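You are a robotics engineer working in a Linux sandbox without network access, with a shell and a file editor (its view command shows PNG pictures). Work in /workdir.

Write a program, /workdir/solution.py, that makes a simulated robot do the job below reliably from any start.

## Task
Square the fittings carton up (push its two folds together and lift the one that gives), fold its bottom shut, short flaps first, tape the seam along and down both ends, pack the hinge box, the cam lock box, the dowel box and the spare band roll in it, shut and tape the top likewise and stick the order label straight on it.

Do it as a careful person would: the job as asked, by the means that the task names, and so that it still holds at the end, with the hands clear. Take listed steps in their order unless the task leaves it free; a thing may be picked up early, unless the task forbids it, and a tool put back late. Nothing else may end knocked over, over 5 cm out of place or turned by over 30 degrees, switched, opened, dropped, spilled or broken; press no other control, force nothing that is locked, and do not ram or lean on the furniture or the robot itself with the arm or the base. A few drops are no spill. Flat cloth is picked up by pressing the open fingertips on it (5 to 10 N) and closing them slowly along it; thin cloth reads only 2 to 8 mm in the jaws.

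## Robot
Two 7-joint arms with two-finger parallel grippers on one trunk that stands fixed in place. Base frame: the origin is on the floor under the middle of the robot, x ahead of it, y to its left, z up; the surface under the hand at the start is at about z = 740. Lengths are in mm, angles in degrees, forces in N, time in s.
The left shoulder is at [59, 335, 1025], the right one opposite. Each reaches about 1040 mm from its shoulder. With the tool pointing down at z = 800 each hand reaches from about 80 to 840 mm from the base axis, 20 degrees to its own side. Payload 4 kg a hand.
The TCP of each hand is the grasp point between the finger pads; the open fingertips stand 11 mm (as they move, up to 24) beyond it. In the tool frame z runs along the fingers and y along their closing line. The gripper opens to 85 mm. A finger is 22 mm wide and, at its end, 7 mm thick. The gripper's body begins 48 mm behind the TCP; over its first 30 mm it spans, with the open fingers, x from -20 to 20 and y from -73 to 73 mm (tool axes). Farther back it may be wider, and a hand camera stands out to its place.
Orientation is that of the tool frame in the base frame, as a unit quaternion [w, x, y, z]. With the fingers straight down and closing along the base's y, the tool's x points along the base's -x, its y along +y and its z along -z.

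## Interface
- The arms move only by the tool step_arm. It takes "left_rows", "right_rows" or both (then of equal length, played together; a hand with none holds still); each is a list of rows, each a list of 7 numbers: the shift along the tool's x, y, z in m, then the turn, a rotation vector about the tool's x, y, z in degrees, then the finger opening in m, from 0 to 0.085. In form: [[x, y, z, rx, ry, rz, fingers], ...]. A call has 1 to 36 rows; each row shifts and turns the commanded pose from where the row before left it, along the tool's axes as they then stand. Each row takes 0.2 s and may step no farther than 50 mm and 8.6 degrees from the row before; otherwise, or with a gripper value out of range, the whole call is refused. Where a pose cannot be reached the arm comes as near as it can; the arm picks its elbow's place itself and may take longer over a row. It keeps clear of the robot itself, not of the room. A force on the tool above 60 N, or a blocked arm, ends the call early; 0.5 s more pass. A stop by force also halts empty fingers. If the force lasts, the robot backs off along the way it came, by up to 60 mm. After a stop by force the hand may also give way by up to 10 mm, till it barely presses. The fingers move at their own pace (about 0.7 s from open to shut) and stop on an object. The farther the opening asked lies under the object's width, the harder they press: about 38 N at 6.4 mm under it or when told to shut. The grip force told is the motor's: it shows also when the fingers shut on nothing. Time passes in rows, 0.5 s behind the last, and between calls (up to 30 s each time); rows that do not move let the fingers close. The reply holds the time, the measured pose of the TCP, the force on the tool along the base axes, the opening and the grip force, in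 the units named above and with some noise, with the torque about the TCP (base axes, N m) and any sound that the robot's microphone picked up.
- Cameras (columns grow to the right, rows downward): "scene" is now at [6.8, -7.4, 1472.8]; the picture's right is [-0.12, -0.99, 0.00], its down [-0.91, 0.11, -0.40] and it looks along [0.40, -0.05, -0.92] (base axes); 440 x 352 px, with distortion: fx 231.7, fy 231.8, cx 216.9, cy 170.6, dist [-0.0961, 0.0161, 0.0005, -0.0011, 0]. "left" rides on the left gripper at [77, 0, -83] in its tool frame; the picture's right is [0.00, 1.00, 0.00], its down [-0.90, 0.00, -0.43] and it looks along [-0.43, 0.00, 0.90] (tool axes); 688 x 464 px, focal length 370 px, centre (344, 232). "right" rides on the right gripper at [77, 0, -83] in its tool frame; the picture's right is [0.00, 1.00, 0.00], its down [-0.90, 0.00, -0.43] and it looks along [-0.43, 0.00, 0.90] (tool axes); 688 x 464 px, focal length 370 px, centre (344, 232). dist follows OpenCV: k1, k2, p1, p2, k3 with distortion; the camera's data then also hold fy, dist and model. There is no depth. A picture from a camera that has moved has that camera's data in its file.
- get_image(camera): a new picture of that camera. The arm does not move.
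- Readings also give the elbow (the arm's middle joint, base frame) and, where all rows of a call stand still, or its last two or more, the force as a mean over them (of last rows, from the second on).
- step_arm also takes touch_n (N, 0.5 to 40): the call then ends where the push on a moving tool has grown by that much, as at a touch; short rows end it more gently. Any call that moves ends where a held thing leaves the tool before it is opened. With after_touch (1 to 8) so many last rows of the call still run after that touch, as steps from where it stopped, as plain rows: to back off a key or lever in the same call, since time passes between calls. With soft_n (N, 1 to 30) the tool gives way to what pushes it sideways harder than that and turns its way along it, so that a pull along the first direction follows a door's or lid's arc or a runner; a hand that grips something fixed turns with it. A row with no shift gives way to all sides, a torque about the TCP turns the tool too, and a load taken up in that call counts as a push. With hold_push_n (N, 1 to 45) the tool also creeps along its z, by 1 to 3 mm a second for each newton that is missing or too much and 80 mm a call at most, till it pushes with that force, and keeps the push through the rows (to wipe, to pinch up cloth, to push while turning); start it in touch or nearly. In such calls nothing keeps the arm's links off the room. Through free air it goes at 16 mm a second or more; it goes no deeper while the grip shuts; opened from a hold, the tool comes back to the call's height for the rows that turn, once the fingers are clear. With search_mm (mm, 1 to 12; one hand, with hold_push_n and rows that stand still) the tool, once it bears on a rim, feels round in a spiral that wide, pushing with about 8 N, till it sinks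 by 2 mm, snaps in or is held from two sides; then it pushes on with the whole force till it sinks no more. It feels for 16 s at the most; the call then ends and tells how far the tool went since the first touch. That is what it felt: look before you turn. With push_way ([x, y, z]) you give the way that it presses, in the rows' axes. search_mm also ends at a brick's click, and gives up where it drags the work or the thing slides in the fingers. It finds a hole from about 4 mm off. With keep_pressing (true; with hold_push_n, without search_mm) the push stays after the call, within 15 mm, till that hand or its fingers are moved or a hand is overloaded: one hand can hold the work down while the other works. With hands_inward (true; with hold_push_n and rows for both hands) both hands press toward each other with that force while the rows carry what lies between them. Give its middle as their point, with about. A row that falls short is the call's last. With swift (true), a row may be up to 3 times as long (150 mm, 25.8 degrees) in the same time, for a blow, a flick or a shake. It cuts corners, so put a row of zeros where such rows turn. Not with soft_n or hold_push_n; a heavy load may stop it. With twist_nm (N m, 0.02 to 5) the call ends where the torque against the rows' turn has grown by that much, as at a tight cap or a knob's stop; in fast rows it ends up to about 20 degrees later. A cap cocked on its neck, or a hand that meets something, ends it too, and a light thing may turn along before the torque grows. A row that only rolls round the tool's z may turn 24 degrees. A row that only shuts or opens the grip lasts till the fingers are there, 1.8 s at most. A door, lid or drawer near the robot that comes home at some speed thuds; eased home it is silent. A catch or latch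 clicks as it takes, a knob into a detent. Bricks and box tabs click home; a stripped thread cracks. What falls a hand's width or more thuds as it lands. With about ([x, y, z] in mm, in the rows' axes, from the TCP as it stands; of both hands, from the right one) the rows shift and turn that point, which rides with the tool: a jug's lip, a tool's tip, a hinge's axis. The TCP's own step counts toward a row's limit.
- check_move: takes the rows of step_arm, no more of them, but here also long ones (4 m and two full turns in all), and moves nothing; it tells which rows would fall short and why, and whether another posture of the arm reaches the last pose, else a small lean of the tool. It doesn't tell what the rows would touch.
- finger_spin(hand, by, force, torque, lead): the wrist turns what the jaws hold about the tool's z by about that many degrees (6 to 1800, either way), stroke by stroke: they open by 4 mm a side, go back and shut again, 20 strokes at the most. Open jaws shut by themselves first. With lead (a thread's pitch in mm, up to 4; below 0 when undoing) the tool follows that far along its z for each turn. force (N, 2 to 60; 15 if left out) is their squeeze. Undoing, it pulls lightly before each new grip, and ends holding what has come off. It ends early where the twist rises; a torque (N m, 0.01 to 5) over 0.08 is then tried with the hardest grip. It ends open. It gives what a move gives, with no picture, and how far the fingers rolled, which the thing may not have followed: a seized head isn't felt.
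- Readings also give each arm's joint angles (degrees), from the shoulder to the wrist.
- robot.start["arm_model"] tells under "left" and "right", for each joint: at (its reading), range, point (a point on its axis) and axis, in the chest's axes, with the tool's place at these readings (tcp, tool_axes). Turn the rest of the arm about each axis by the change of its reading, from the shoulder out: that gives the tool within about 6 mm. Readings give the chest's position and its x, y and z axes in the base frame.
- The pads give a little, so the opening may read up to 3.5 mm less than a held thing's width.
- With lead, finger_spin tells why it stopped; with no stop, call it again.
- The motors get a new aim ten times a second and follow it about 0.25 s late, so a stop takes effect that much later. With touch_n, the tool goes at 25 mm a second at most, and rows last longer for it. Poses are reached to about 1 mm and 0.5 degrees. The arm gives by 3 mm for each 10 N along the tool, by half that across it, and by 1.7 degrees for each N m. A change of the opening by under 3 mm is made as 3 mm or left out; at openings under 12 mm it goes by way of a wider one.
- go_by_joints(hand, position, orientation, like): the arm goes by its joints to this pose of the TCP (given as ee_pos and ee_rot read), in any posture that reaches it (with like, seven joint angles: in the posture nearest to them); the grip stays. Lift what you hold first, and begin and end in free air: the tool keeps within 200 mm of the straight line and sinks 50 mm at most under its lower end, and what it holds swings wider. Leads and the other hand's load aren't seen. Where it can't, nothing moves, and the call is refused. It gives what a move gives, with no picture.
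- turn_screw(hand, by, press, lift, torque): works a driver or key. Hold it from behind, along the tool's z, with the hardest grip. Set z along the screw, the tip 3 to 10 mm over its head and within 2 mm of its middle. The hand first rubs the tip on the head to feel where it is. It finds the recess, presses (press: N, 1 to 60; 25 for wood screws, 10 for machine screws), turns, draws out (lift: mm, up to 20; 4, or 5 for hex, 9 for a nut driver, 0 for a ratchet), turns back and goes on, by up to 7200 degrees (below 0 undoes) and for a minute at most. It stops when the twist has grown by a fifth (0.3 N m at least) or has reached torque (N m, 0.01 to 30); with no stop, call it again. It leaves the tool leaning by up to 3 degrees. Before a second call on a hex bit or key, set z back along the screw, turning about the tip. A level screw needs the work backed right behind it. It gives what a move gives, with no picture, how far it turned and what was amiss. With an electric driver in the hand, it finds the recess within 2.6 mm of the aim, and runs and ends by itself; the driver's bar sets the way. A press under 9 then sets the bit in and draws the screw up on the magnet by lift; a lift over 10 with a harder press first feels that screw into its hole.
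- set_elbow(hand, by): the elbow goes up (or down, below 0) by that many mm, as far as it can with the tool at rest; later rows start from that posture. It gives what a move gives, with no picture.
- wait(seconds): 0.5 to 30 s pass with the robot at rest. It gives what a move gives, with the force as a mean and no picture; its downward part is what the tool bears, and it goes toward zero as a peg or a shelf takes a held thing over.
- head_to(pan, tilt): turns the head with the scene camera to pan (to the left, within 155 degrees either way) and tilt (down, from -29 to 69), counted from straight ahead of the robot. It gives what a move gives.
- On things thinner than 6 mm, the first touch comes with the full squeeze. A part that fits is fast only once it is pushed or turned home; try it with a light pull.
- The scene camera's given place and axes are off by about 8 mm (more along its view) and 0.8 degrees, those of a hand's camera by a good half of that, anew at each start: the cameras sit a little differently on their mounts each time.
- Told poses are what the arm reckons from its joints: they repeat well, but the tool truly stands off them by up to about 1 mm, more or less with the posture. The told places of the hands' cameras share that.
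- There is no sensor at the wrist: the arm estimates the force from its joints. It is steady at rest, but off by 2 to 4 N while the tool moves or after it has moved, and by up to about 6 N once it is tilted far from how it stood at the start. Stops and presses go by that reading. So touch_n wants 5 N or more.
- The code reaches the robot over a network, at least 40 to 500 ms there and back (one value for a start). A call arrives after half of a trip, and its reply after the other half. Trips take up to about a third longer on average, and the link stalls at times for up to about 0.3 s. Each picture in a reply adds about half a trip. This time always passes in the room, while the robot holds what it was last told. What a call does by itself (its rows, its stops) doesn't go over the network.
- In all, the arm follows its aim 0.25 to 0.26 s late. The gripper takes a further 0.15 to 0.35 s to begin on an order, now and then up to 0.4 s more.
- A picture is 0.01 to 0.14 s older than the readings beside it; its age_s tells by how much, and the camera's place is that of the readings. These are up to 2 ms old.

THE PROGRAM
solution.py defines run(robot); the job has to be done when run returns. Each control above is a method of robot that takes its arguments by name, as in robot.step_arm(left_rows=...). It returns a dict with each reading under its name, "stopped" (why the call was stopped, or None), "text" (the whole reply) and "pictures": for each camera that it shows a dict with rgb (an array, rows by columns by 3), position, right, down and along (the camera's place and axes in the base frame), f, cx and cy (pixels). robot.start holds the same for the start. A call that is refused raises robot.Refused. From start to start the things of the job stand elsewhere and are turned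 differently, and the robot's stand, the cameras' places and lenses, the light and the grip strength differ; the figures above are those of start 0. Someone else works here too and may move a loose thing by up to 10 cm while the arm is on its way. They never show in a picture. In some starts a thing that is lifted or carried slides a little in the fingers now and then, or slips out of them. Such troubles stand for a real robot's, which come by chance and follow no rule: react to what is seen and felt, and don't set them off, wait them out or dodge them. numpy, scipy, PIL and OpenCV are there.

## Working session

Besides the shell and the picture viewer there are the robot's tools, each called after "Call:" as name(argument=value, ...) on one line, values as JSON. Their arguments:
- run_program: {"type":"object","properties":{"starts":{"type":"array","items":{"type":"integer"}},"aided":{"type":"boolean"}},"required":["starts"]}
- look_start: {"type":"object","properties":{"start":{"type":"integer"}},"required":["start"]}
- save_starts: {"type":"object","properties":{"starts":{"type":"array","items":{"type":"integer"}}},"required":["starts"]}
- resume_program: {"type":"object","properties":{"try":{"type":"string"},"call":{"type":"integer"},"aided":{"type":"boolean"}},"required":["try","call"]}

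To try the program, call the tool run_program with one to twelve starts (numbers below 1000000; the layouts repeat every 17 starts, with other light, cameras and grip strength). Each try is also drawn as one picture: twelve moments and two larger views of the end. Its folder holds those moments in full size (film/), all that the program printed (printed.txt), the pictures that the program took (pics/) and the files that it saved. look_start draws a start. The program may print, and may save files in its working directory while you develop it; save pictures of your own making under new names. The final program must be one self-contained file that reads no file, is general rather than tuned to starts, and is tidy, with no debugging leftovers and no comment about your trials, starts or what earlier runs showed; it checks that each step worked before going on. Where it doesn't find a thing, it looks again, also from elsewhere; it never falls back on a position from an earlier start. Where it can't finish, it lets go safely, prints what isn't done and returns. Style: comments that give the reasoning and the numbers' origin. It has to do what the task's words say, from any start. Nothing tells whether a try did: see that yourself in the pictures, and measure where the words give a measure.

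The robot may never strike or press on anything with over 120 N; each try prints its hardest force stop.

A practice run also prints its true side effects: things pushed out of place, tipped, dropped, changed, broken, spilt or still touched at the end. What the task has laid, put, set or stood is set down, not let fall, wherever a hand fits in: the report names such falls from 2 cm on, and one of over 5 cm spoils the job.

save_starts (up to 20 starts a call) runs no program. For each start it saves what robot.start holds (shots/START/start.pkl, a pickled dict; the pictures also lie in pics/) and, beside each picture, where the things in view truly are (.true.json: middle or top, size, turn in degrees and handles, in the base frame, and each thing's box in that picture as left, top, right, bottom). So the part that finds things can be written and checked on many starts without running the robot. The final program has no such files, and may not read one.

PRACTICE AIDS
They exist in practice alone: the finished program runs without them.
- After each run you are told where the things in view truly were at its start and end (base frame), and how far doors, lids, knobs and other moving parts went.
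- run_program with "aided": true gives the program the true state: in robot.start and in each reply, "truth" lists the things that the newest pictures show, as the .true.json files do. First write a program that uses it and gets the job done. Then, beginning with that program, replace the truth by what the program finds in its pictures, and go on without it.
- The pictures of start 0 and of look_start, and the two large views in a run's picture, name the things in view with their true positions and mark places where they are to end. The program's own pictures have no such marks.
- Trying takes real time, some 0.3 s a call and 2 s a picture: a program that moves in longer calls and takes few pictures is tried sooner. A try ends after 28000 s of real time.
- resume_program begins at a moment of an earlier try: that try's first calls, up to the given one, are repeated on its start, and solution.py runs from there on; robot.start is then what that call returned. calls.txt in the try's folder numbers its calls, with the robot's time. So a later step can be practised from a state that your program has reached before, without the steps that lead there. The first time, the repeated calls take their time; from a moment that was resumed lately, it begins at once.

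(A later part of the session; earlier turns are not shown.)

View /workdir/v/a.png

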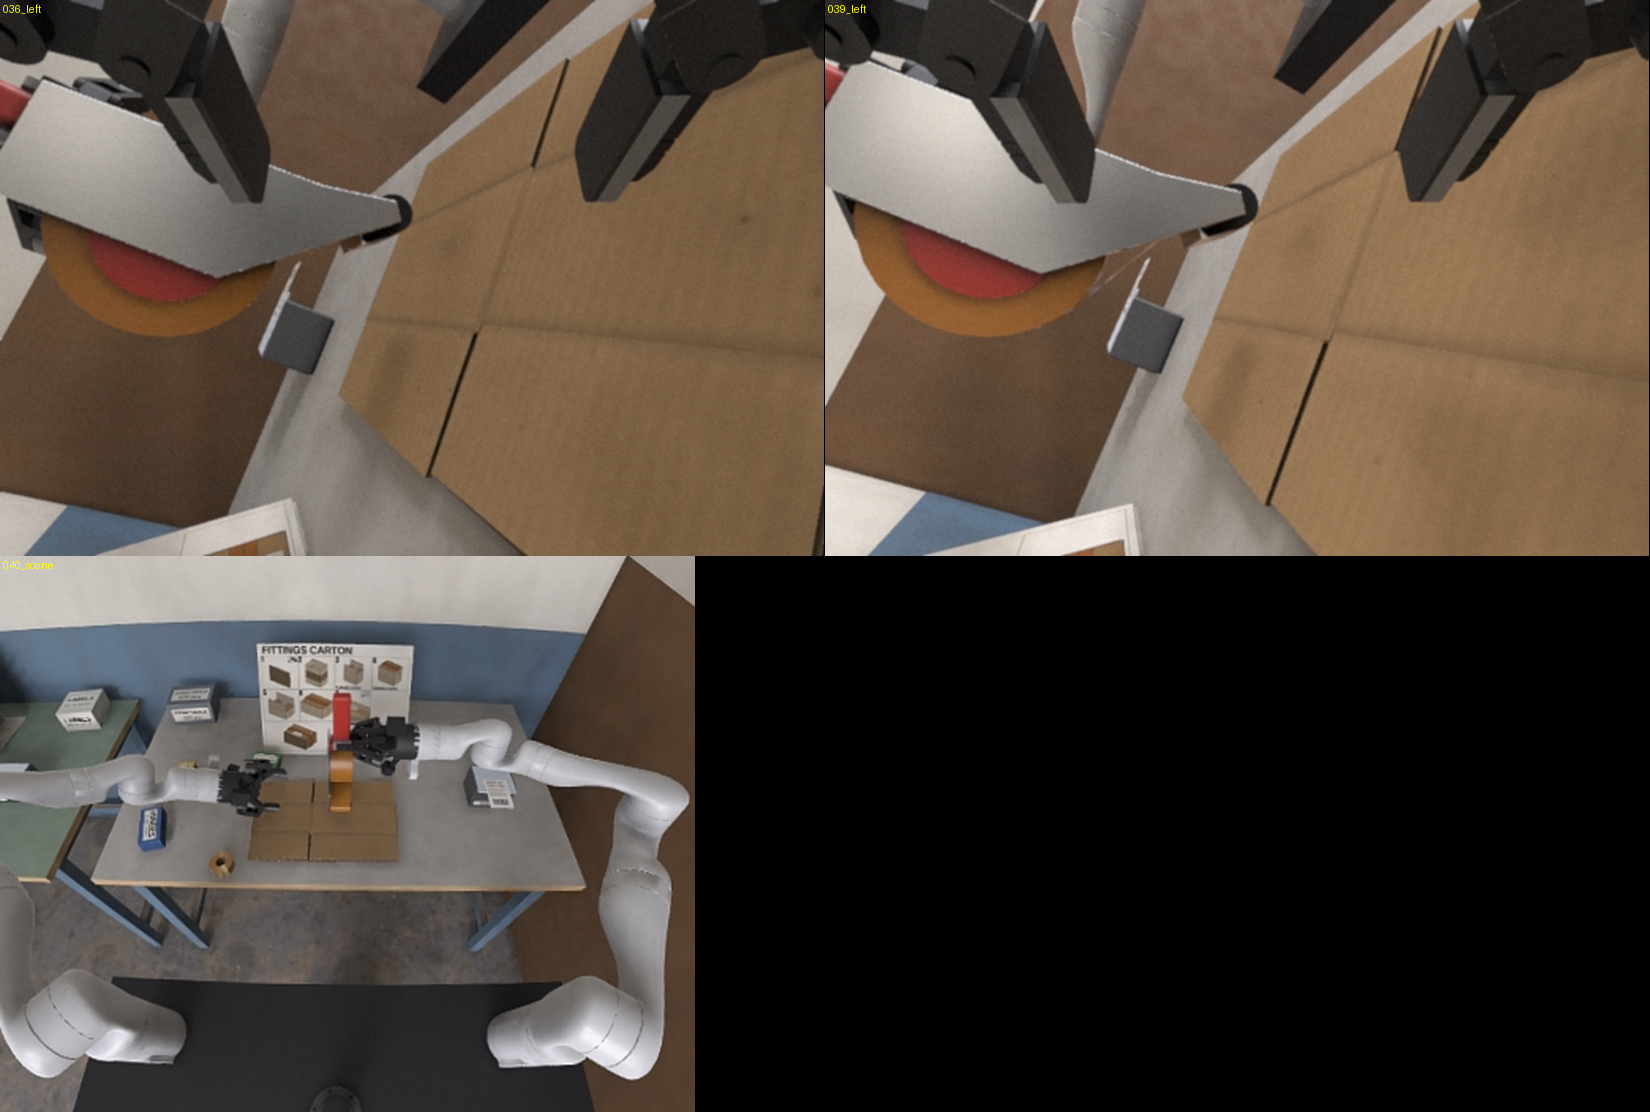

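```bash
cd /workdir; ls; cat dev/base.py
```

```text
__pycache__
dev
feas.py
kin.py
last.sh
m.py
mk.sh
pics
runs
see.sh
shots
solution.py
start0
summ.py
ut.py
v
import math
import numpy as np
import cv2
from scipy.spatial.transform import Rotation as Rot

L, R_ = 'left', 'right'
def V(*a): return np.array(a, float)
def unit(v):
    v = np.asarray(v, float); return v / np.linalg.norm(v)
def q2R(q): return Rot.from_quat([q[1], q[2], q[3], q[0]]).as_matrix()
def R2q(R):
    x, y, z, w = Rot.from_matrix(R).as_quat(); return [float(w), float(x), float(y), float(z)]
def rot(axis, deg): return Rot.from_rotvec(unit(axis) * math.radians(deg)).as_matrix()
def sind(a): return math.sin(math.radians(a))
def cosd(a): return math.cos(math.radians(a))
X, Y, Z = np.eye(3)
def frame(z, y=None, x=None):
    z = unit(z)
    if y is not None:
        y = unit(np.asarray(y, float) - z * (z @ y)); x = np.cross(y, z)
    else:
        x = unit(np.asarray(x, float) - z * (z @ x)); y = np.cross(z, x)
    return np.column_stack([x, y, z])
DOWN = frame(-Z, Y)
def tip_len(g): return float(np.interp(g, [0, 20, 40, 60, 85], [23, 23.5, 21.8, 18, 10.3]))
LOG = open('log.txt', 'w')
def log(*a):
    print(*[np.round(x, 1) if isinstance(x, (np.ndarray, float)) else x for x in a], file=LOG, flush=True)

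class Bot:
    def __init__(s, robot):
        s.r = robot; s.last = robot.start; s.n = 0
        s.grip = {h: min(85., s.last[h + '_opening']) for h in (L, R_)}
        s.cmd = {}
        for h in (L, R_): s.sync(h)
    def p(s, h): return np.array(s.last[h + '_ee_pos'], float)
    def R(s, h): return q2R(s.last[h + '_ee_rot'])
    def F(s, h): return np.array(s.last[h + '_wrist_force'], float)
    def T(s, h): return np.array(s.last[h + '_wrist_torque'], float)
    def q(s, h): return np.array(s.last[h + '_joint angles'], float)
    def sync(s, h): s.cmd[h] = (s.p(h), s.R(h))
    def call(s, name, **kw):
        s.last = {**s.last, **getattr(s.r, name)(**kw)}; s.n += 1
        if s.last['stopped']: log('  call', s.n, 'stopped:', s.last['stopped'][:150])
        return s.last
    def move(s, ways, mm=40., deg=7., hold=0, **kw):
        """ways: {hand: [(p, R, g), ...]} of equal length."""
        rows = {h: [] for h in ways}
        cur = {h: (*s.cmd[h], s.grip[h]) for h in ways}
        for k in range(len(next(iter(ways.values())))):
            seg, n = {}, 1
            for h in ways:
                w = tuple(ways[h][k]) + (None,) * 2
                new = tuple(c if v is None else v for c, v in zip(cur[h], w))
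                d = np.asarray(new[0], float) - cur[h][0]
                rv = Rot.from_matrix(cur[h][1].T @ new[1]).as_rotvec()
                n = max(n, math.ceil(np.linalg.norm(d) / mm - 1e-6), math.ceil(np.degrees(np.linalg.norm(rv)) / deg - 1e-6))
                seg[h] = (d, rv, new)
            for h, (d, rv, new) in seg.items():
                for i in range(n):
                    Ri = cur[h][1] @ Rot.from_rotvec(rv * i / n).as_matrix()
                    rows[h].append([float(v) for v in (*(Ri.T @ d / n / 1000), *np.degrees(rv / n), new[2] / 1000)])
                cur[h] = (np.asarray(new[0], float), new[1], new[2])
        for h in ways:
            rows[h] += [[0.] * 6 + [cur[h][2] / 1000]] * hold
            s.cmd[h] = cur[h][:2]; s.grip[h] = cur[h][2]
        for i in range(0, len(next(iter(rows.values()))), 36):
            s.call('step_arm', **{h + '_rows': rows[h][i:i + 36] for h in rows}, **kw)
            if s.last['stopped']:
                for h in (L, R_): s.sync(h)
                return False
        return True
    def go(s, h, p=None, R=None, g=None, **kw): return s.move({h: [(p, R, g)]}, **kw)
    def go2(s, l, r, **kw): return s.move({L: [l], R_: [r]}, **kw)
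    def jgo(s, h, p, R, like=None):
        kw = {} if like is None else {'like': [float(v) for v in like]}
        s.call('go_by_joints', hand=h, position=[float(v) for v in p], orientation=R2q(R), **kw)
        s.cmd[h] = (np.asarray(p, float), R)
    def pic(s, cam):
        s.last['stopped'] = None
        return s.call('get_image', camera=cam)['pictures'][cam]
    def st(s, tag, hs=(L, R_), q=False):
        f = lambda v, d=0: '[' + ' '.join('%.*f' % (d, x) for x in v) + ']'
        log(s.n, tag, *['%s%s e%s F%s%s' % (h[0], f(s.p(h)), f(s.p(h) - s.cmd[h][0]), f(s.F(h)), ' q' + f(s.q(h)) if q else '') for h in hs], '|', s.ts())
    def truth(s):
        t = s.last.get('truth', [])
        if isinstance(t, dict): t = t['things']
        return {x['name'].replace('fittings carton ', '').replace('fittings ', ''): x for x in t}
    def ts(s):
        t = s.truth()
        c = t.get('carton')
        o = '%d,%d,%d y%d t%d ' % (*c['centre'], c['yaw'], c['tilt']) if c else ''
        g = lambda n: ('%.1f' if abs(t[n]['now']) < 10 and 'wall' in n else '%d') % t[n]['now'] if n in t else '.'
        o += 'W ' + ' '.join(g(w + ' wall') for w in ('left', 'right', 'back'))
        for e in ('bottom', 'top'):
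            o += ' ' + e[0].upper() + ' ' + ' '.join(g('%s %s flap' % (w, e)) for w in ('left', 'right', 'front', 'back'))
        return o
    def tt(s, tag=''): log(s.n, 'T', tag, s.ts())
CAMP = V(77, 0, -83)
CAMR = np.column_stack([V(0, 1, 0), unit(V(-.9025, 0, -.4307)), unit(V(-.4307, 0, .9025))])
def cam_pose(eye, at, right):
    a = unit(np.asarray(at, float) - eye); r = unit(right - a * (a @ right))
    R = np.column_stack([r, np.cross(a, r), a]) @ CAMR.T
    return eye - R @ CAMP, R
def at_tip(p, R, g=0): return (np.asarray(p, float) - R[:, 2] * tip_len(g), R, g)
```

```bash
cd /workdir; cat dev/e1.py; cat dev/arm.py; cat mk.sh see.sh m.py ut.py; ls runs; cat runs/012_start10/solution.py | tail -80
```

```text
def run(robot):
    b = Bot(robot)
    b.grip[R_] = 0
    b.go(L, b.cmd[L][0] + V(0, 20, 80), g=85)
    b.go(L, *cam_pose(V(640, 200, 900), V(620, 0, 770), -X)); b.pic('left')
    b.go(L, *cam_pose(V(660, 130, 850), V(610, 0, 770), -X)); b.pic('left')
    b.pic('scene')
    log(b.last['text'])
class Arm:
    def __init__(s, m, chest):
        s.q0=np.array(m['at']); s.lo,s.hi=np.array(m['range']).T
        s.pt=np.array(m['point'])+chest; s.ax=np.array(m['axis']); s.ax/=np.linalg.norm(s.ax,axis=1)[:,None]
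        s.tcp=np.array(m['tcp'])+chest
        U,_,Vt=np.linalg.svd(np.array(m['tool_axes']).T); s.Rt=U@Vt
        s.K=[np.array([[0,-a[2],a[1]],[a[2],0,-a[0]],[-a[1],a[0],0]]) for a in s.ax]; s.K2=[k@k for k in s.K]
    def fk(s,q):
        R=np.eye(3); t=np.zeros(3); P=[];A=[]
        for i,d in enumerate(np.radians(q-s.q0)):
            P.append(R@s.pt[i]+t); A.append(R@s.ax[i])
            Ri=np.eye(3)+math.sin(d)*s.K[i]+(1-math.cos(d))*s.K2[i]
            t=t+R@(s.pt[i]-Ri@s.pt[i]); R=R@Ri
        return R@s.tcp+t,R@s.Rt,np.array(P),np.array(A)
    def ik(s,p,R,q,it=60,centre=0.15):
        q=np.array(q,float); mid=(s.lo+s.hi)/2; half=(s.hi-s.lo)/2
        for k in range(it):
            p1,R1,P,A=s.fk(q)
            e=np.r_[(p-p1)/300,Rot.from_matrix(R@R1.T).as_rotvec()]
            J=np.vstack([np.cross(A,p1-P).T/300,A.T])
            Ji=J.T@np.linalg.inv(J@J.T+1e-4*np.eye(6))
            n=np.linalg.norm(e)
            dq=Ji@(e*min(1,.4/max(n,1e-9)))
            if k<it-8: dq+=(np.eye(7)-Ji@J)@(-centre*((q-mid)/half)**5)
            q=np.clip(q+np.degrees(dq),s.lo,s.hi)
        p1,R1,P,A=s.fk(q)
        err=np.linalg.norm(p-p1)+300*np.linalg.norm(Rot.from_matrix(R@R1.T).as_rotvec())
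        return q,err
    def margin(s,q): return np.minimum(q-s.lo,s.hi-q).min()
#!/bin/bash
cd /workdir; cat dev/base.py $(for f in "$@"; do echo dev/$f.py; done) > solution.py; python3 -m py_compile solution.py
#!/bin/bash
# see.sh N cols scale pattern : log + montage of last N pics
cd /workdir; D=$(./last.sh); cut -c1-200 $D/log.txt | tail -n ${TAIL:-60}; ./m.py a ${2:-3} ${3:-1.2} r $(ls $D/pics/*${4:-}.png | grep -v '/000_' | tail -${1:-6})
#!/usr/bin/env python3
# montage: m.py out cols scale [r] files...
import sys
from PIL import Image, ImageDraw
out,cols,sc=sys.argv[1],int(sys.argv[2]),float(sys.argv[3])
fs=sys.argv[4:]; r=False
if fs[0]=='r': r=True; fs=fs[1:]
ims=[Image.open(f).convert('RGB') for f in fs]
if r: ims=[i.rotate(180) if 'scene' not in f else i for i,f in zip(ims,fs)]
w=int(max(i.width for i in ims)*sc); h=int(max(i.height for i in ims)*sc)
W=Image.new('RGB',(w*min(cols,len(ims)),h*((len(ims)+cols-1)//cols)))
for k,(i,f) in enumerate(zip(ims,fs)):
    s=min(w/i.width,h/i.height)
    j=i.resize((int(i.width*s),int(i.height*s)),Image.LANCZOS)
    ImageDraw.Draw(j).text((3,3),f.split('/')[-1][:-4] if cols<9 else '',fill=(255,255,0))
    W.paste(j,(w*(k%cols),h*(k//cols)))
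W.save('/workdir/v/'+out+'.png')
import json, numpy as np, cv2
from PIL import Image
def load(path):
    path=path.replace('.png','')
    d=json.load(open(path+'.json'))
    p={k:(np.array(v,float) if isinstance(v,list) else v) for k,v in d.items()}
    p['rgb']=np.array(Image.open(path+'.png').convert('RGB'))
    return p
def proj(p,P):
    d=np.asarray(P,float)-p['position']
    z=d@p['along']; x=d@p['right']/z; y=d@p['down']/z
    if 'dist' in p:
        k1,k2,p1,p2,k3=p['dist']; r=x*x+y*y; g=1+k1*r+k2*r*r+k3*r**3
        x,y=x*g+2*p1*x*y+p2*(r+2*x*x), y*g+p1*(r+2*y*y)+2*p2*x*y
    return np.stack([p['cx']+p['f']*x,p['cy']+p.get('fy',p['f'])*y],-1)
def ray(p,u,v):
    d=p['along']+p['right']*(u-p['cx'])/p['f']+p['down']*(v-p['cy'])/p['f']
    return d/np.linalg.norm(d)
def atz(p,u,v,z):
    d=ray(p,u,v); return p['position']+d*(z-p['position'][2])/d[2]
def tri(obs):
    A=np.zeros((3,3));b=np.zeros(3)
    for p,u,v in obs:
        d=ray(p,u,v);M=np.eye(3)-np.outer(d,d);A+=M;b+=M@p['position']
    return np.linalg.solve(A,b)
def ortho(p,z,x0,x1,y0,y1,s=3,grid=10):
    # picture: up = +x, left = +y
    xs=np.arange(x1,x0,-1/s); ys=np.arange(y1,y0,-1/s)
    Yg,Xg=np.meshgrid(ys,xs)
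    uv=proj(p,np.stack([Xg,Yg,np.full_like(Xg,z)],-1)).astype(np.float32)
    im=cv2.remap(p['rgb'],uv[...,0],uv[...,1],cv2.INTER_CUBIC)
    if grid:
        o=im.copy()
        for x in range(int(np.ceil(x0/grid))*grid,int(x1),grid):
            cv2.line(o,(0,int((x1-x)*s)),(im.shape[1],int((x1-x)*s)),(0,255,255),1)
        for y in range(int(np.ceil(y0/grid))*grid,int(y1),grid):
            cv2.line(o,(int((y1-y)*s),0),(int((y1-y)*s),im.shape[0]),(0,255,255),1)
        im=cv2.addWeighted(im,.8,o,.2,0)
        for x in range(int(np.ceil(x0/grid))*grid,int(x1),grid):
            cv2.putText(im,str(x),(0,int((x1-x)*s)),0,.35,(255,255,0))
        for y in range(int(np.ceil(y0/grid))*grid,int(y1),grid*2):
            cv2.putText(im,str(y),(int((y1-y)*s),10),0,.35,(255,255,0))
    return im
def save(n,*ims):
    h=max(i.shape[0] for i in ims)
    Image.fromarray(np.hstack([np.pad(i,((0,h-i.shape[0]),(0,4),(0,0))) for i in ims])).save(f'/workdir/v/{n}.png')
002_start0
003_start0
004_start5
005_start5
006_start5
007_start5
008_start5
009_start5
010_start10
011_start10
012_start10
013_start10
    def ts(s):
        t = s.truth()
        c = t.get('carton')
        o = '%d,%d,%d y%d t%d ' % (*c['centre'], c['yaw'], c['tilt']) if c else ''
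        g = lambda n: ('%.1f' if abs(t[n]['now']) < 10 and 'wall' in n else '%d') % t[n]['now'] if n in t else '.'
        o += 'W ' + ' '.join(g(w + ' wall') for w in ('left', 'right', 'back'))
        for e in ('bottom', 'top'):
            o += ' ' + e[0].upper() + ' ' + ' '.join(g('%s %s flap' % (w, e)) for w in ('left', 'right', 'front', 'back'))
        return o
    def tt(s, tag=''): log(s.n, 'T', tag, s.ts())
CAMP = V(77, 0, -83)
CAMR = np.column_stack([V(0, 1, 0), unit(V(-.9025, 0, -.4307)), unit(V(-.4307, 0, .9025))])
def cam_pose(eye, at, right):
    a = unit(np.asarray(at, float) - eye); r = unit(right - a * (a @ right))
    R = np.column_stack([r, np.cross(a, r), a]) @ CAMR.T
    return eye - R @ CAMP, R
def at_tip(p, R, g=0): return (np.asarray(p, float) - R[:, 2] * tip_len(g), R, g)
class Arm:
    def __init__(s, m, chest):
        s.q0=np.array(m['at']); s.lo,s.hi=np.array(m['range']).T
        s.pt=np.array(m['point'])+chest; s.ax=np.array(m['axis']); s.ax/=np.linalg.norm(s.ax,axis=1)[:,None]
        s.tcp=np.array(m['tcp'])+chest
        U,_,Vt=np.linalg.svd(np.array(m['tool_axes']).T); s.Rt=U@Vt
        s.K=[np.array([[0,-a[2],a[1]],[a[2],0,-a[0]],[-a[1],a[0],0]]) for a in s.ax]; s.K2=[k@k for k in s.K]
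    def fk(s,q):
        R=np.eye(3); t=np.zeros(3); P=[];A=[]
        for i,d in enumerate(np.radians(q-s.q0)):
            P.append(R@s.pt[i]+t); A.append(R@s.ax[i])
            Ri=np.eye(3)+math.sin(d)*s.K[i]+(1-math.cos(d))*s.K2[i]
            t=t+R@(s.pt[i]-Ri@s.pt[i]); R=R@Ri
        return R@s.tcp+t,R@s.Rt,np.array(P),np.array(A)
    def ik(s,p,R,q,it=60,centre=0.15):
        q=np.array(q,float); mid=(s.lo+s.hi)/2; half=(s.hi-s.lo)/2
        for k in range(it):
            p1,R1,P,A=s.fk(q)
            e=np.r_[(p-p1)/300,Rot.from_matrix(R@R1.T).as_rotvec()]
            J=np.vstack([np.cross(A,p1-P).T/300,A.T])
            Ji=J.T@np.linalg.inv(J@J.T+1e-4*np.eye(6))
            n=np.linalg.norm(e)
            dq=Ji@(e*min(1,.4/max(n,1e-9)))
            if k<it-8: dq+=(np.eye(7)-Ji@J)@(-centre*((q-mid)/half)**5)
            q=np.clip(q+np.degrees(dq),s.lo,s.hi)
        p1,R1,P,A=s.fk(q)
        err=np.linalg.norm(p-p1)+300*np.linalg.norm(Rot.from_matrix(R@R1.T).as_rotvec())
        return q,err
    def margin(s,q): return np.minimum(q-s.lo,s.hi-q).min()
SX = 1
def gunpose(P, t, phi):
    gx = -Z * cosd(phi) - t * sind(phi); gy = -t * cosd(phi) + Z * sind(phi); gz = np.cross(gx, gy)
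    return P - 183 * gx + 32 * gy, frame(-gz, x=SX * gx)
def run(robot):
    b = Bot(robot)
    A = {h: Arm(robot.start['arm_model'][h], V(*robot.start['chest position'])) for h in (L, R_)}
    def jgo(h, p, R, seed=None):
        q, e = A[h].ik(p, R, b.q(h) if seed is None else seed); log('ik', q.round(), e)
        b.jgo(h, p, R, q); b.st('jgo', [h], q=True)
    b.call('head_to', pan=0, tilt=55)
    g = b.truth()['red tape gun']; gx = V(cosd(g['yaw']), sind(g['yaw']), 0); H = V(*g['handles'][0]) + 51 * gx
    Rg = frame(-Z, x=SX * gx)
    jgo(R_, H + 150 * Z, Rg, V(0, 40, -15, 95, 15, 45, -30))
    b.pic('right')
    b.go(R_, H + 8 * Z, g=50, mm=20); b.pic('right')
    b.go(R_, g=0, hold=4); b.st('grip'); log(b.last['right_opening'], b.last['right_grip_force'])
    b.go(R_, H + 200 * Z, mm=15, hold=3); b.st('lift'); log(b.T(R_), b.truth()['red tape gun']); b.pic('right')
    RL = frame(-Z * cosd(50) - Y * sind(50), x=Y)
    jgo(L, at_tip(V(565, 170, 820), RL)[0], RL, V(-40, 68, -58, 103, 32, 35, 70))
    b.go(L, *at_tip(V(565, 170, 765), RL)); b.go(L, *at_tip(V(565, 170, 740), RL), mm=4, touch_n=6); b.go(L, b.cmd[L][0] - 8 * Z); b.st('hold')
    t = -X; off = V(0, 8, 0)
    def gp(x, z, phi):
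        p, R = gunpose(V(x, 0, z), t, phi); return p - R[:, 2] * 8, R
    jgo(R_, *gp(660, 900, 0), V(-29, 99, -100, 105, 43, 20, -103))
    b.pic('scene'); log(b.truth().get('red tape gun'))
    b.go(R_, *gp(660, 785, 0), mm=20); b.pic('left'); b.st('above')
    b.go(R_, *gp(660, 750, 0), mm=4, touch_n=6); b.st('touch'); z = b.p(R_)[2] - 183; log(b.last['text'][-300:])
    b.go(R_, *gp(660, z - 5, 0), hold=2); b.st('press'); b.pic('left')
    for x in (640, 610, 580):
        b.go(R_, *gp(x, z - 5, 0), mm=6); b.st('run'); log(b.T(R_))
    b.pic('left'); log([n for n in b.truth()])
    b.go(R_, *gp(560, z + 40, 0), mm=6); b.st('lift'); b.pic('left'); b.pic('scene')
    log(b.last['truth'])
```

View /workdir/start0/pics/000_scene.png

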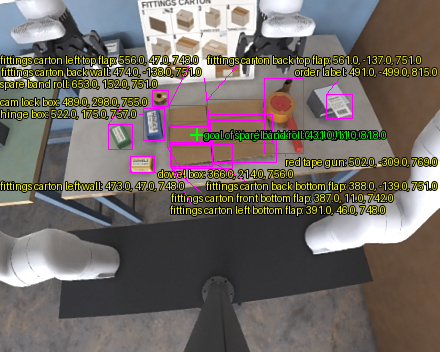

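```bash
cd /workdir; ls runs/012_start10 runs/012_start10/pics runs/013_start10/pics v; cat runs/012_start10/calls.txt; cat runs/012_start10/log.txt | cut -c1-600; ls shots/10 shots/10/pics; cat shots/10/pics/000_scene.true.json | head -c 3000
```

```text
runs/012_start10:
calls.txt
film
film.png
log.txt
pics
printed.txt
solution.py

runs/012_start10/pics:
000_left.json
000_left.png
000_right.json
000_right.png
000_scene.json
000_scene.png
004_right.json
004_right.png
006_right.json
006_right.png
010_right.json
010_right.png
018_scene.json
018_scene.png
020_left.json
020_left.png
024_left.json
024_left.png
029_left.json
029_left.png
031_left.json
031_left.png
032_scene.json
032_scene.png

runs/013_start10/pics:
033_scene.json
033_scene.png
036_left.json
036_left.png
039_left.json
039_left.png
040_scene.json
040_scene.png

v:
a.png
all.png
b.png
c.png
1 1.2 s head_to
2 9.8 s go_by_joints
3 10.0 s get_image
4 12.4 s step_arm
5 12.6 s get_image
6 15.0 s step_arm
7 18.8 s step_arm
8 19.0 s get_image
9 33.5 s go_by_joints
10 35.1 s step_arm
11 36.8 s step_arm
12 37.6 s step_arm
13 44.0 s go_by_joints
14 44.2 s get_image
15 46.3 s step_arm
16 46.5 s get_image
17 48.9 s step_arm
18 50.2 s step_arm
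19 50.4 s get_image
20 52.0 s step_arm
21 53.7 s step_arm
22 55.4 s step_arm
23 55.6 s get_image
24 58.3 s step_arm
25 58.5 s get_image
26 58.8 s get_image
ik [ -5.  33. -20.  88.  12.  61. -18.] 0.0
2 jgo r[546 -262 919] e[-0 -0 -0] F[1 1 1] q[-4 33 -19 88 12 61 -18] | 565,115,742 y-90 t0 W 2.0 . 178 B 0 . 0 0 T 0 . . 0
6 grip l[486 364 1015] e[-0 0 0] F[1 0 -0] r[546 -262 776] e[-0 0 -1] F[0 1 -0] | 565,115,742 y-90 t0 W 2.0 2.0 178 B 0 0 . 0 T . . . 0
22.0 29.0
7 lift l[487 364 1014] e[0 0 -0] F[1 0 -0] r[545 -262 968] e[-1 0 -0] F[1 1 -6] | 565,115,742 y-90 t0 W 2.0 2.0 178 B 0 0 . 0 T . . . 0
[-0.2  0.4 -0. ] {'name': 'red tape gun', 'centre': [588.0, -244.0, 961.0], 'size': [307.0, 125.0, 58.0], 'yaw': 0.0, 'tilt': 1, 'foot_top_z': [930.0, 992.0], 'handles': [[494.0, -262.0, 962.0]]}
ik [ -33.  118. -136.   91.   86.   96.  175.] 240.0
9 jgo l[565 188 834] e[0 0 -0] F[-1 -0 -1] q[-27 55 -27 92 144 -51 125] | 565,115,742 y-90 t0 W 2.0 . 178 B 0 . 0 0 T 0 . 0 0
  call 11 stopped: stopped in row 5 (left hand): the force on the tool changed by as much as was asked; the commanded pose now lies on the row's line, as far along as th
12 hold l[565 188 772] e[-0 0 7] F[-5 5 13] r[545 -262 969] e[0 0 0] F[1 0 -4] | 565,115,742 y-90 t0 W 2.0 . 178 B 0 . 0 0 T 0 . 0 0
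ik [-23.  85. -88.  60.  -5.  53. -91.] 0.0
13 jgo r[692 -8 1083] e[-0 0 -0] F[-0 1 -4] q[-23 83 -85 60 -8 54 -89] | 565,114,742 y-90 t0 W 2.0 . 178 B 0 . 0 0 T 0 . 0 0
{'name': 'red tape gun', 'centre': [710.0, 0.0, 1041.0], 'size': [307.0, 125.0, 58.0], 'yaw': 77.0, 'tilt': 91, 'foot_top_z': [887.0, 1195.0], 'handles': [[693.0, -1.0, 1135.0]]}
16 above l[566 188 772] e[0 0 7] F[-4 4 13] r[692 -8 967] e[0 -0 -1] F[1 0 -4] | 565,114,742 y-90 t0 W 2.0 . 178 B 0 . 0 0 T 0 . 0 0
  call 17 stopped: stopped in row 8 (right hand): the force on the tool changed by as much as was asked; the commanded pose now lies on the row's line, as far along as t
17 touch l[566 188 772] e[0 0 0] F[-2 1 0] r[692 -8 948] e[0 0 0] F[2 1 0] | 565,114,742 y-90 t0 W 2.0 . 178 B 0 . 0 0 T 0 . 0 0
0, -290.0]
chest position: [-0.1, 0.2, 1024.8]
chest axes: [[1.0, 0.0, 0.0], [0.0, 1.0, 0.0], [0.0, 0.0, 1.0]]
head pan, tilt: [0.0, 55.0]
stopped in row 8 (right hand): the force on the tool changed by as much as was asked; the commanded pose now lies on the row's line, as far along as the tool got
18 press l[566 188 772] e[0 0 0] F[-2 0 -0] r[693 -8 947] e[1 -0 5] F[2 0 6] | 565,114,742 y-90 t0 W 2.0 . 178 B 0 . 0 0 T 0 . 0 0
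20 run l[566 188 772] e[0 0 0] F[-2 0 -0] r[674 -8 947] e[2 -0 5] F[2 1 7] | 565,114,742 y-90 t0 W 2.0 . 178 B 0 . 0 0 T 0 . 0 0
[-0.1  0.3  0.7]
21 run l[566 188 772] e[0 0 0] F[-2 0 -0] r[643 -9 948] e[1 -1 5] F[1 1 8] | 565,114,742 y-90 t0 W 2.0 . 178 B 0 . 0 0 T 0 . 0 0
[-0.2  0.4  0.5]
22 run l[566 188 772] e[-0 0 0] F[-2 0 0] r[612 -8 948] e[0 -0 5] F[3 -0 7] | 565,114,742 y-90 t0 W 2.0 . 178 B 0 . 0 0 T 0 . 0 0
[-0.1  0.3  0.7]
['carton', 'hinge box', 'inside', 'cam lock box', 'spare band roll', 'order label', 'left wall', 'red tape gun', 'left bottom flap', 'left top flap', 'front bottom flap', 'front top flap', 'back top flap', 'back wall', 'back bottom flap', 'carton leaflet']
24 lift l[566 188 772] e[0 0 0] F[-2 0 0] r[593 -8 987] e[1 -0 -0] F[-0 0 -4] | 565,114,742 y-90 t0 W 2.0 . 178 B 0 . 0 0 T 0 . 0 0
[{'name': 'fittings carton', 'centre': [565.0, 114.0, 742.0], 'size': [220.0, 96.0, 4.0], 'yaw': -90.0, 'tilt': 0, 'foot_top_z': [740.0, 743.0]}, {'name': 'hinge box', 'centre': [520.0, 476.0, 757.0], 'size': [110.0, 55.0, 35.0], 'yaw': -166.0, 'tilt': 0, 'foot_top_z': [740.0, 775.0]}, {'name': 'fittings carton inside', 'top': [523.0, 114.0, 818.0], 'size': [208.0, 138.0], 'yaw': -90.0}, {'name': 'cam lock box', 'centre': [757.0, 216.0, 755.0], 'size': [80.0, 50.0, 30.0], 'yaw': 80.0, 'tilt': 0, 'foot_top_z': [740.0, 770.0]}, {'name': 'spare band roll', 'centre': [425.0, 279.0, 751.0], 'size':
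shots/10:
pics
start.pkl

shots/10/pics:
000_left.json
000_left.png
000_left.true.json
000_right.json
000_right.png
000_right.true.json
000_scene.json
000_scene.png
000_scene.true.json
{"time_s": 0.0, "things": [{"name": "fittings carton", "centre": [565.0, 115.0, 742.0], "size": [220.0, 96.0, 4.0], "yaw": -90.0, "tilt": 0, "foot_top_z": [740.0, 743.0]}, {"name": "hinge box", "centre": [520.0, 476.0, 757.0], "size": [110.0, 55.0, 35.0], "yaw": -166.0, "tilt": 0, "foot_top_z": [740.0, 775.0], "box": [98, 163, 117, 191]}, {"name": "fittings carton inside", "top": [523.0, 115.0, 818.0], "size": [208.0, 138.0], "yaw": -90.0}, {"name": "cam lock box", "centre": [757.0, 216.0, 755.0], "size": [80.0, 50.0, 30.0], "yaw": 80.0, "tilt": 0, "foot_top_z": [740.0, 770.0], "box": [169, 132, 190, 146]}, {"name": "dowel box", "centre": [703.0, 437.0, 756.0], "size": [70.0, 45.0, 32.0], "yaw": 179.0, "tilt": 0, "foot_top_z": [740.0, 772.0], "box": [122, 137, 138, 153]}, {"name": "spare band roll", "centre": [425.0, 279.0, 751.0], "size": [55.0, 57.0, 22.0], "yaw": -145.0, "tilt": 0, "foot_top_z": [740.0, 762.0], "box": [140, 193, 157, 209]}, {"name": "order label", "centre": [602.0, -400.0, 815.0], "size": [60.0, 90.0, 0.0], "yaw": -90.0, "tilt": 0, "foot_top_z": [814.0, 816.0], "box": [317, 157, 337, 175]}, {"name": "fittings carton back bottom flap", "centre": [479.0, -35.0, 751.0], "handles": [[449.0, -71.0, 751.0]], "moves": "turns", "axis": [0.0, -1.0, 0.0], "pivot": [517.0, -35.0, 751.0], "now": 0.0, "shut_open": [90.0, 0.0], "box": [204, 185, 262, 206]}, {"name": "fittings carton back wall", "centre": [565.0, -35.0, 751.0], "moves": "turns", "axis": [-1.0, 0.0, 0.0], "pivot": [565.0, -145.0, 749.0], "now": 178.0, "shut_open": [90.0, 0.0], "box": [204, 166, 262, 189]}, {"name": "fittings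 carton left bottom flap", "centre": [483.0, 150.0, 748.0], "handles": [[453.0, 126.0, 749.0]], "moves": "turns", "axis": [0.0, -1.0, 0.03], "pivot": [521.0, 150.0, 748.0], "now": 0.0, "shut_open": [90.0, 0.0], "box": [165, 182, 205, 201]}, {"name": "red tape gun", "centre": [588.0, -245.0, 769.0], "size": [307.0, 125.0, 58.0], "yaw": 0.0, "tilt": 0, "foot_top_z": [740.0, 798.0], "handles": [[495.0, -262.0, 769.0]], "box": [268, 141, 298, 209]}, {"name": "fittings carton back top flap", "centre": [651.0, -35.0, 751.0], "handles": [[681.0, -35.0, 751.0]], "moves": "turns", "axis": [0.0, 1.0, 0.0], "pivot": [613.0, -35.0, 751.0], "now": 0.0, "shut_open": [90.0, 0.0], "box": [208, 152, 260, 169]}, {"name": "fittings carton left wall", "centre": [565.0, 150.0, 748.0], "moves": "turns", "axis": [-1.0, 0.0, 0.0], "pivot": [565.0, 75.0, 749.0], "now": 2.0, "shut_open": [90.0, 0.0], "box": [167, 165, 207, 184]}, {"name": "fittings carton front bottom flap", "centre": [479.0, 115.0, 742.0], "handles": [[449.0, 150.0, 742.0]], "moves": "turns", "axis": [0.0, 1.0, 0.0], "pivot": [517.0, 115.0, 742.0], "now": 0.0, "shut_open": [90.0, 0.0], "box": [165, 186, 221, 205]}, {"name": "fittings carton left top flap", "centre": [647.0, 150.0, 748.0], "handles": [[677.0, 150.0, 748.0]], "moves": "turns", "axis": [0.0, 1.0, -0.03], "pivot": [609.0, 150.0, 748.0], "now": 0.0, "s
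```

```bash
cd /workdir; ls runs/002_start0/pics runs/003_start0/pics | grep png; ./m.py a 2 1.3 r runs/012_start10/pics/004_right.png runs/012_start10/pics/006_right.png runs/012_start10/pics/024_left.png runs/012_start10/pics/029_left.png
```

```text
000_left.png
000_right.png
000_scene.png
003_right.png
006_right.png
008_right.png
011_right.png
013_right.png
016_right.png
018_right.png
021_right.png
023_right.png
000_left.png
000_right.png
000_scene.png
007_right.png
013_right.png
019_right.png
025_right.png
032_right.png
038_right.png
044_right.png
051_right.png
```

View /workdir/v/a.png

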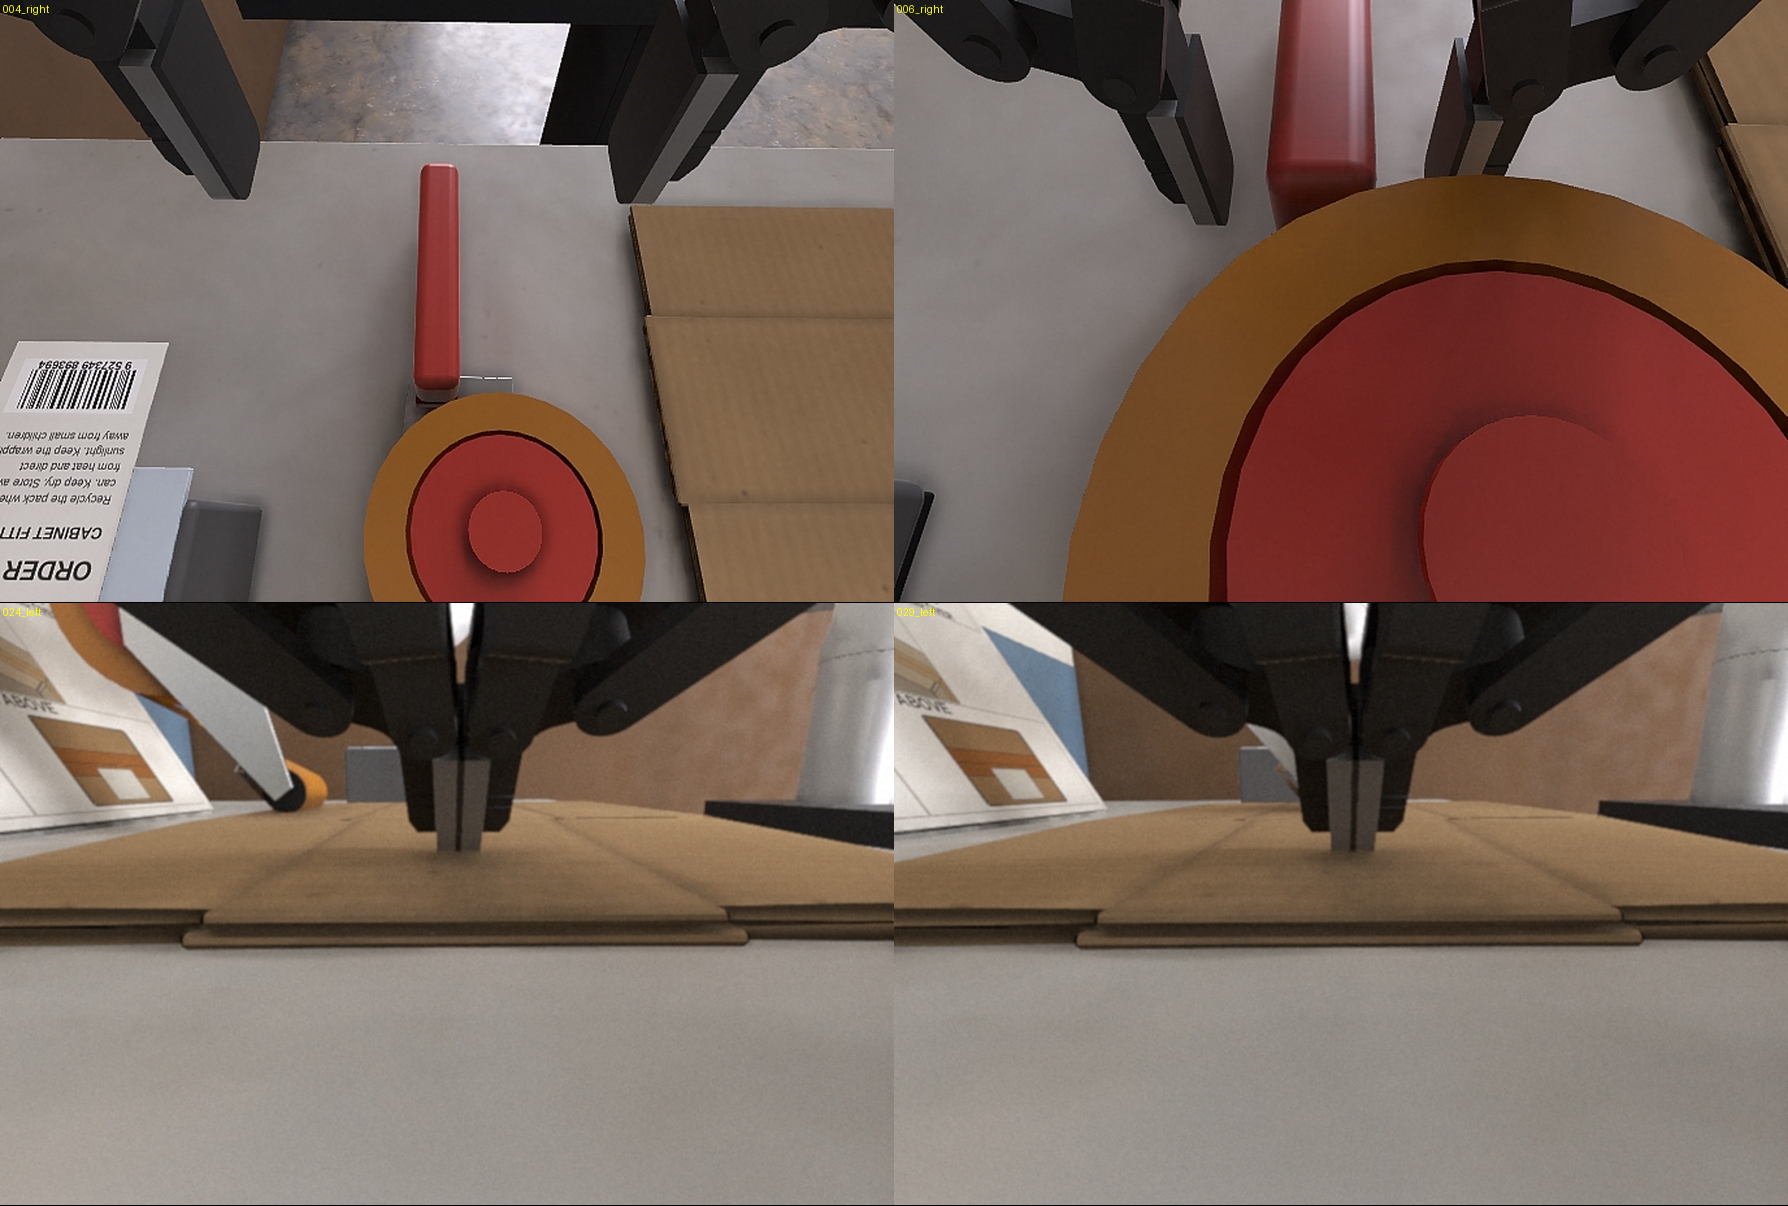

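```bash
cd /workdir; ./m.py a 3 0.7 r runs/002_start0/pics/0{03,06,08,11,13,16,18,21,23}_right.png
```

```text
(no output)
```

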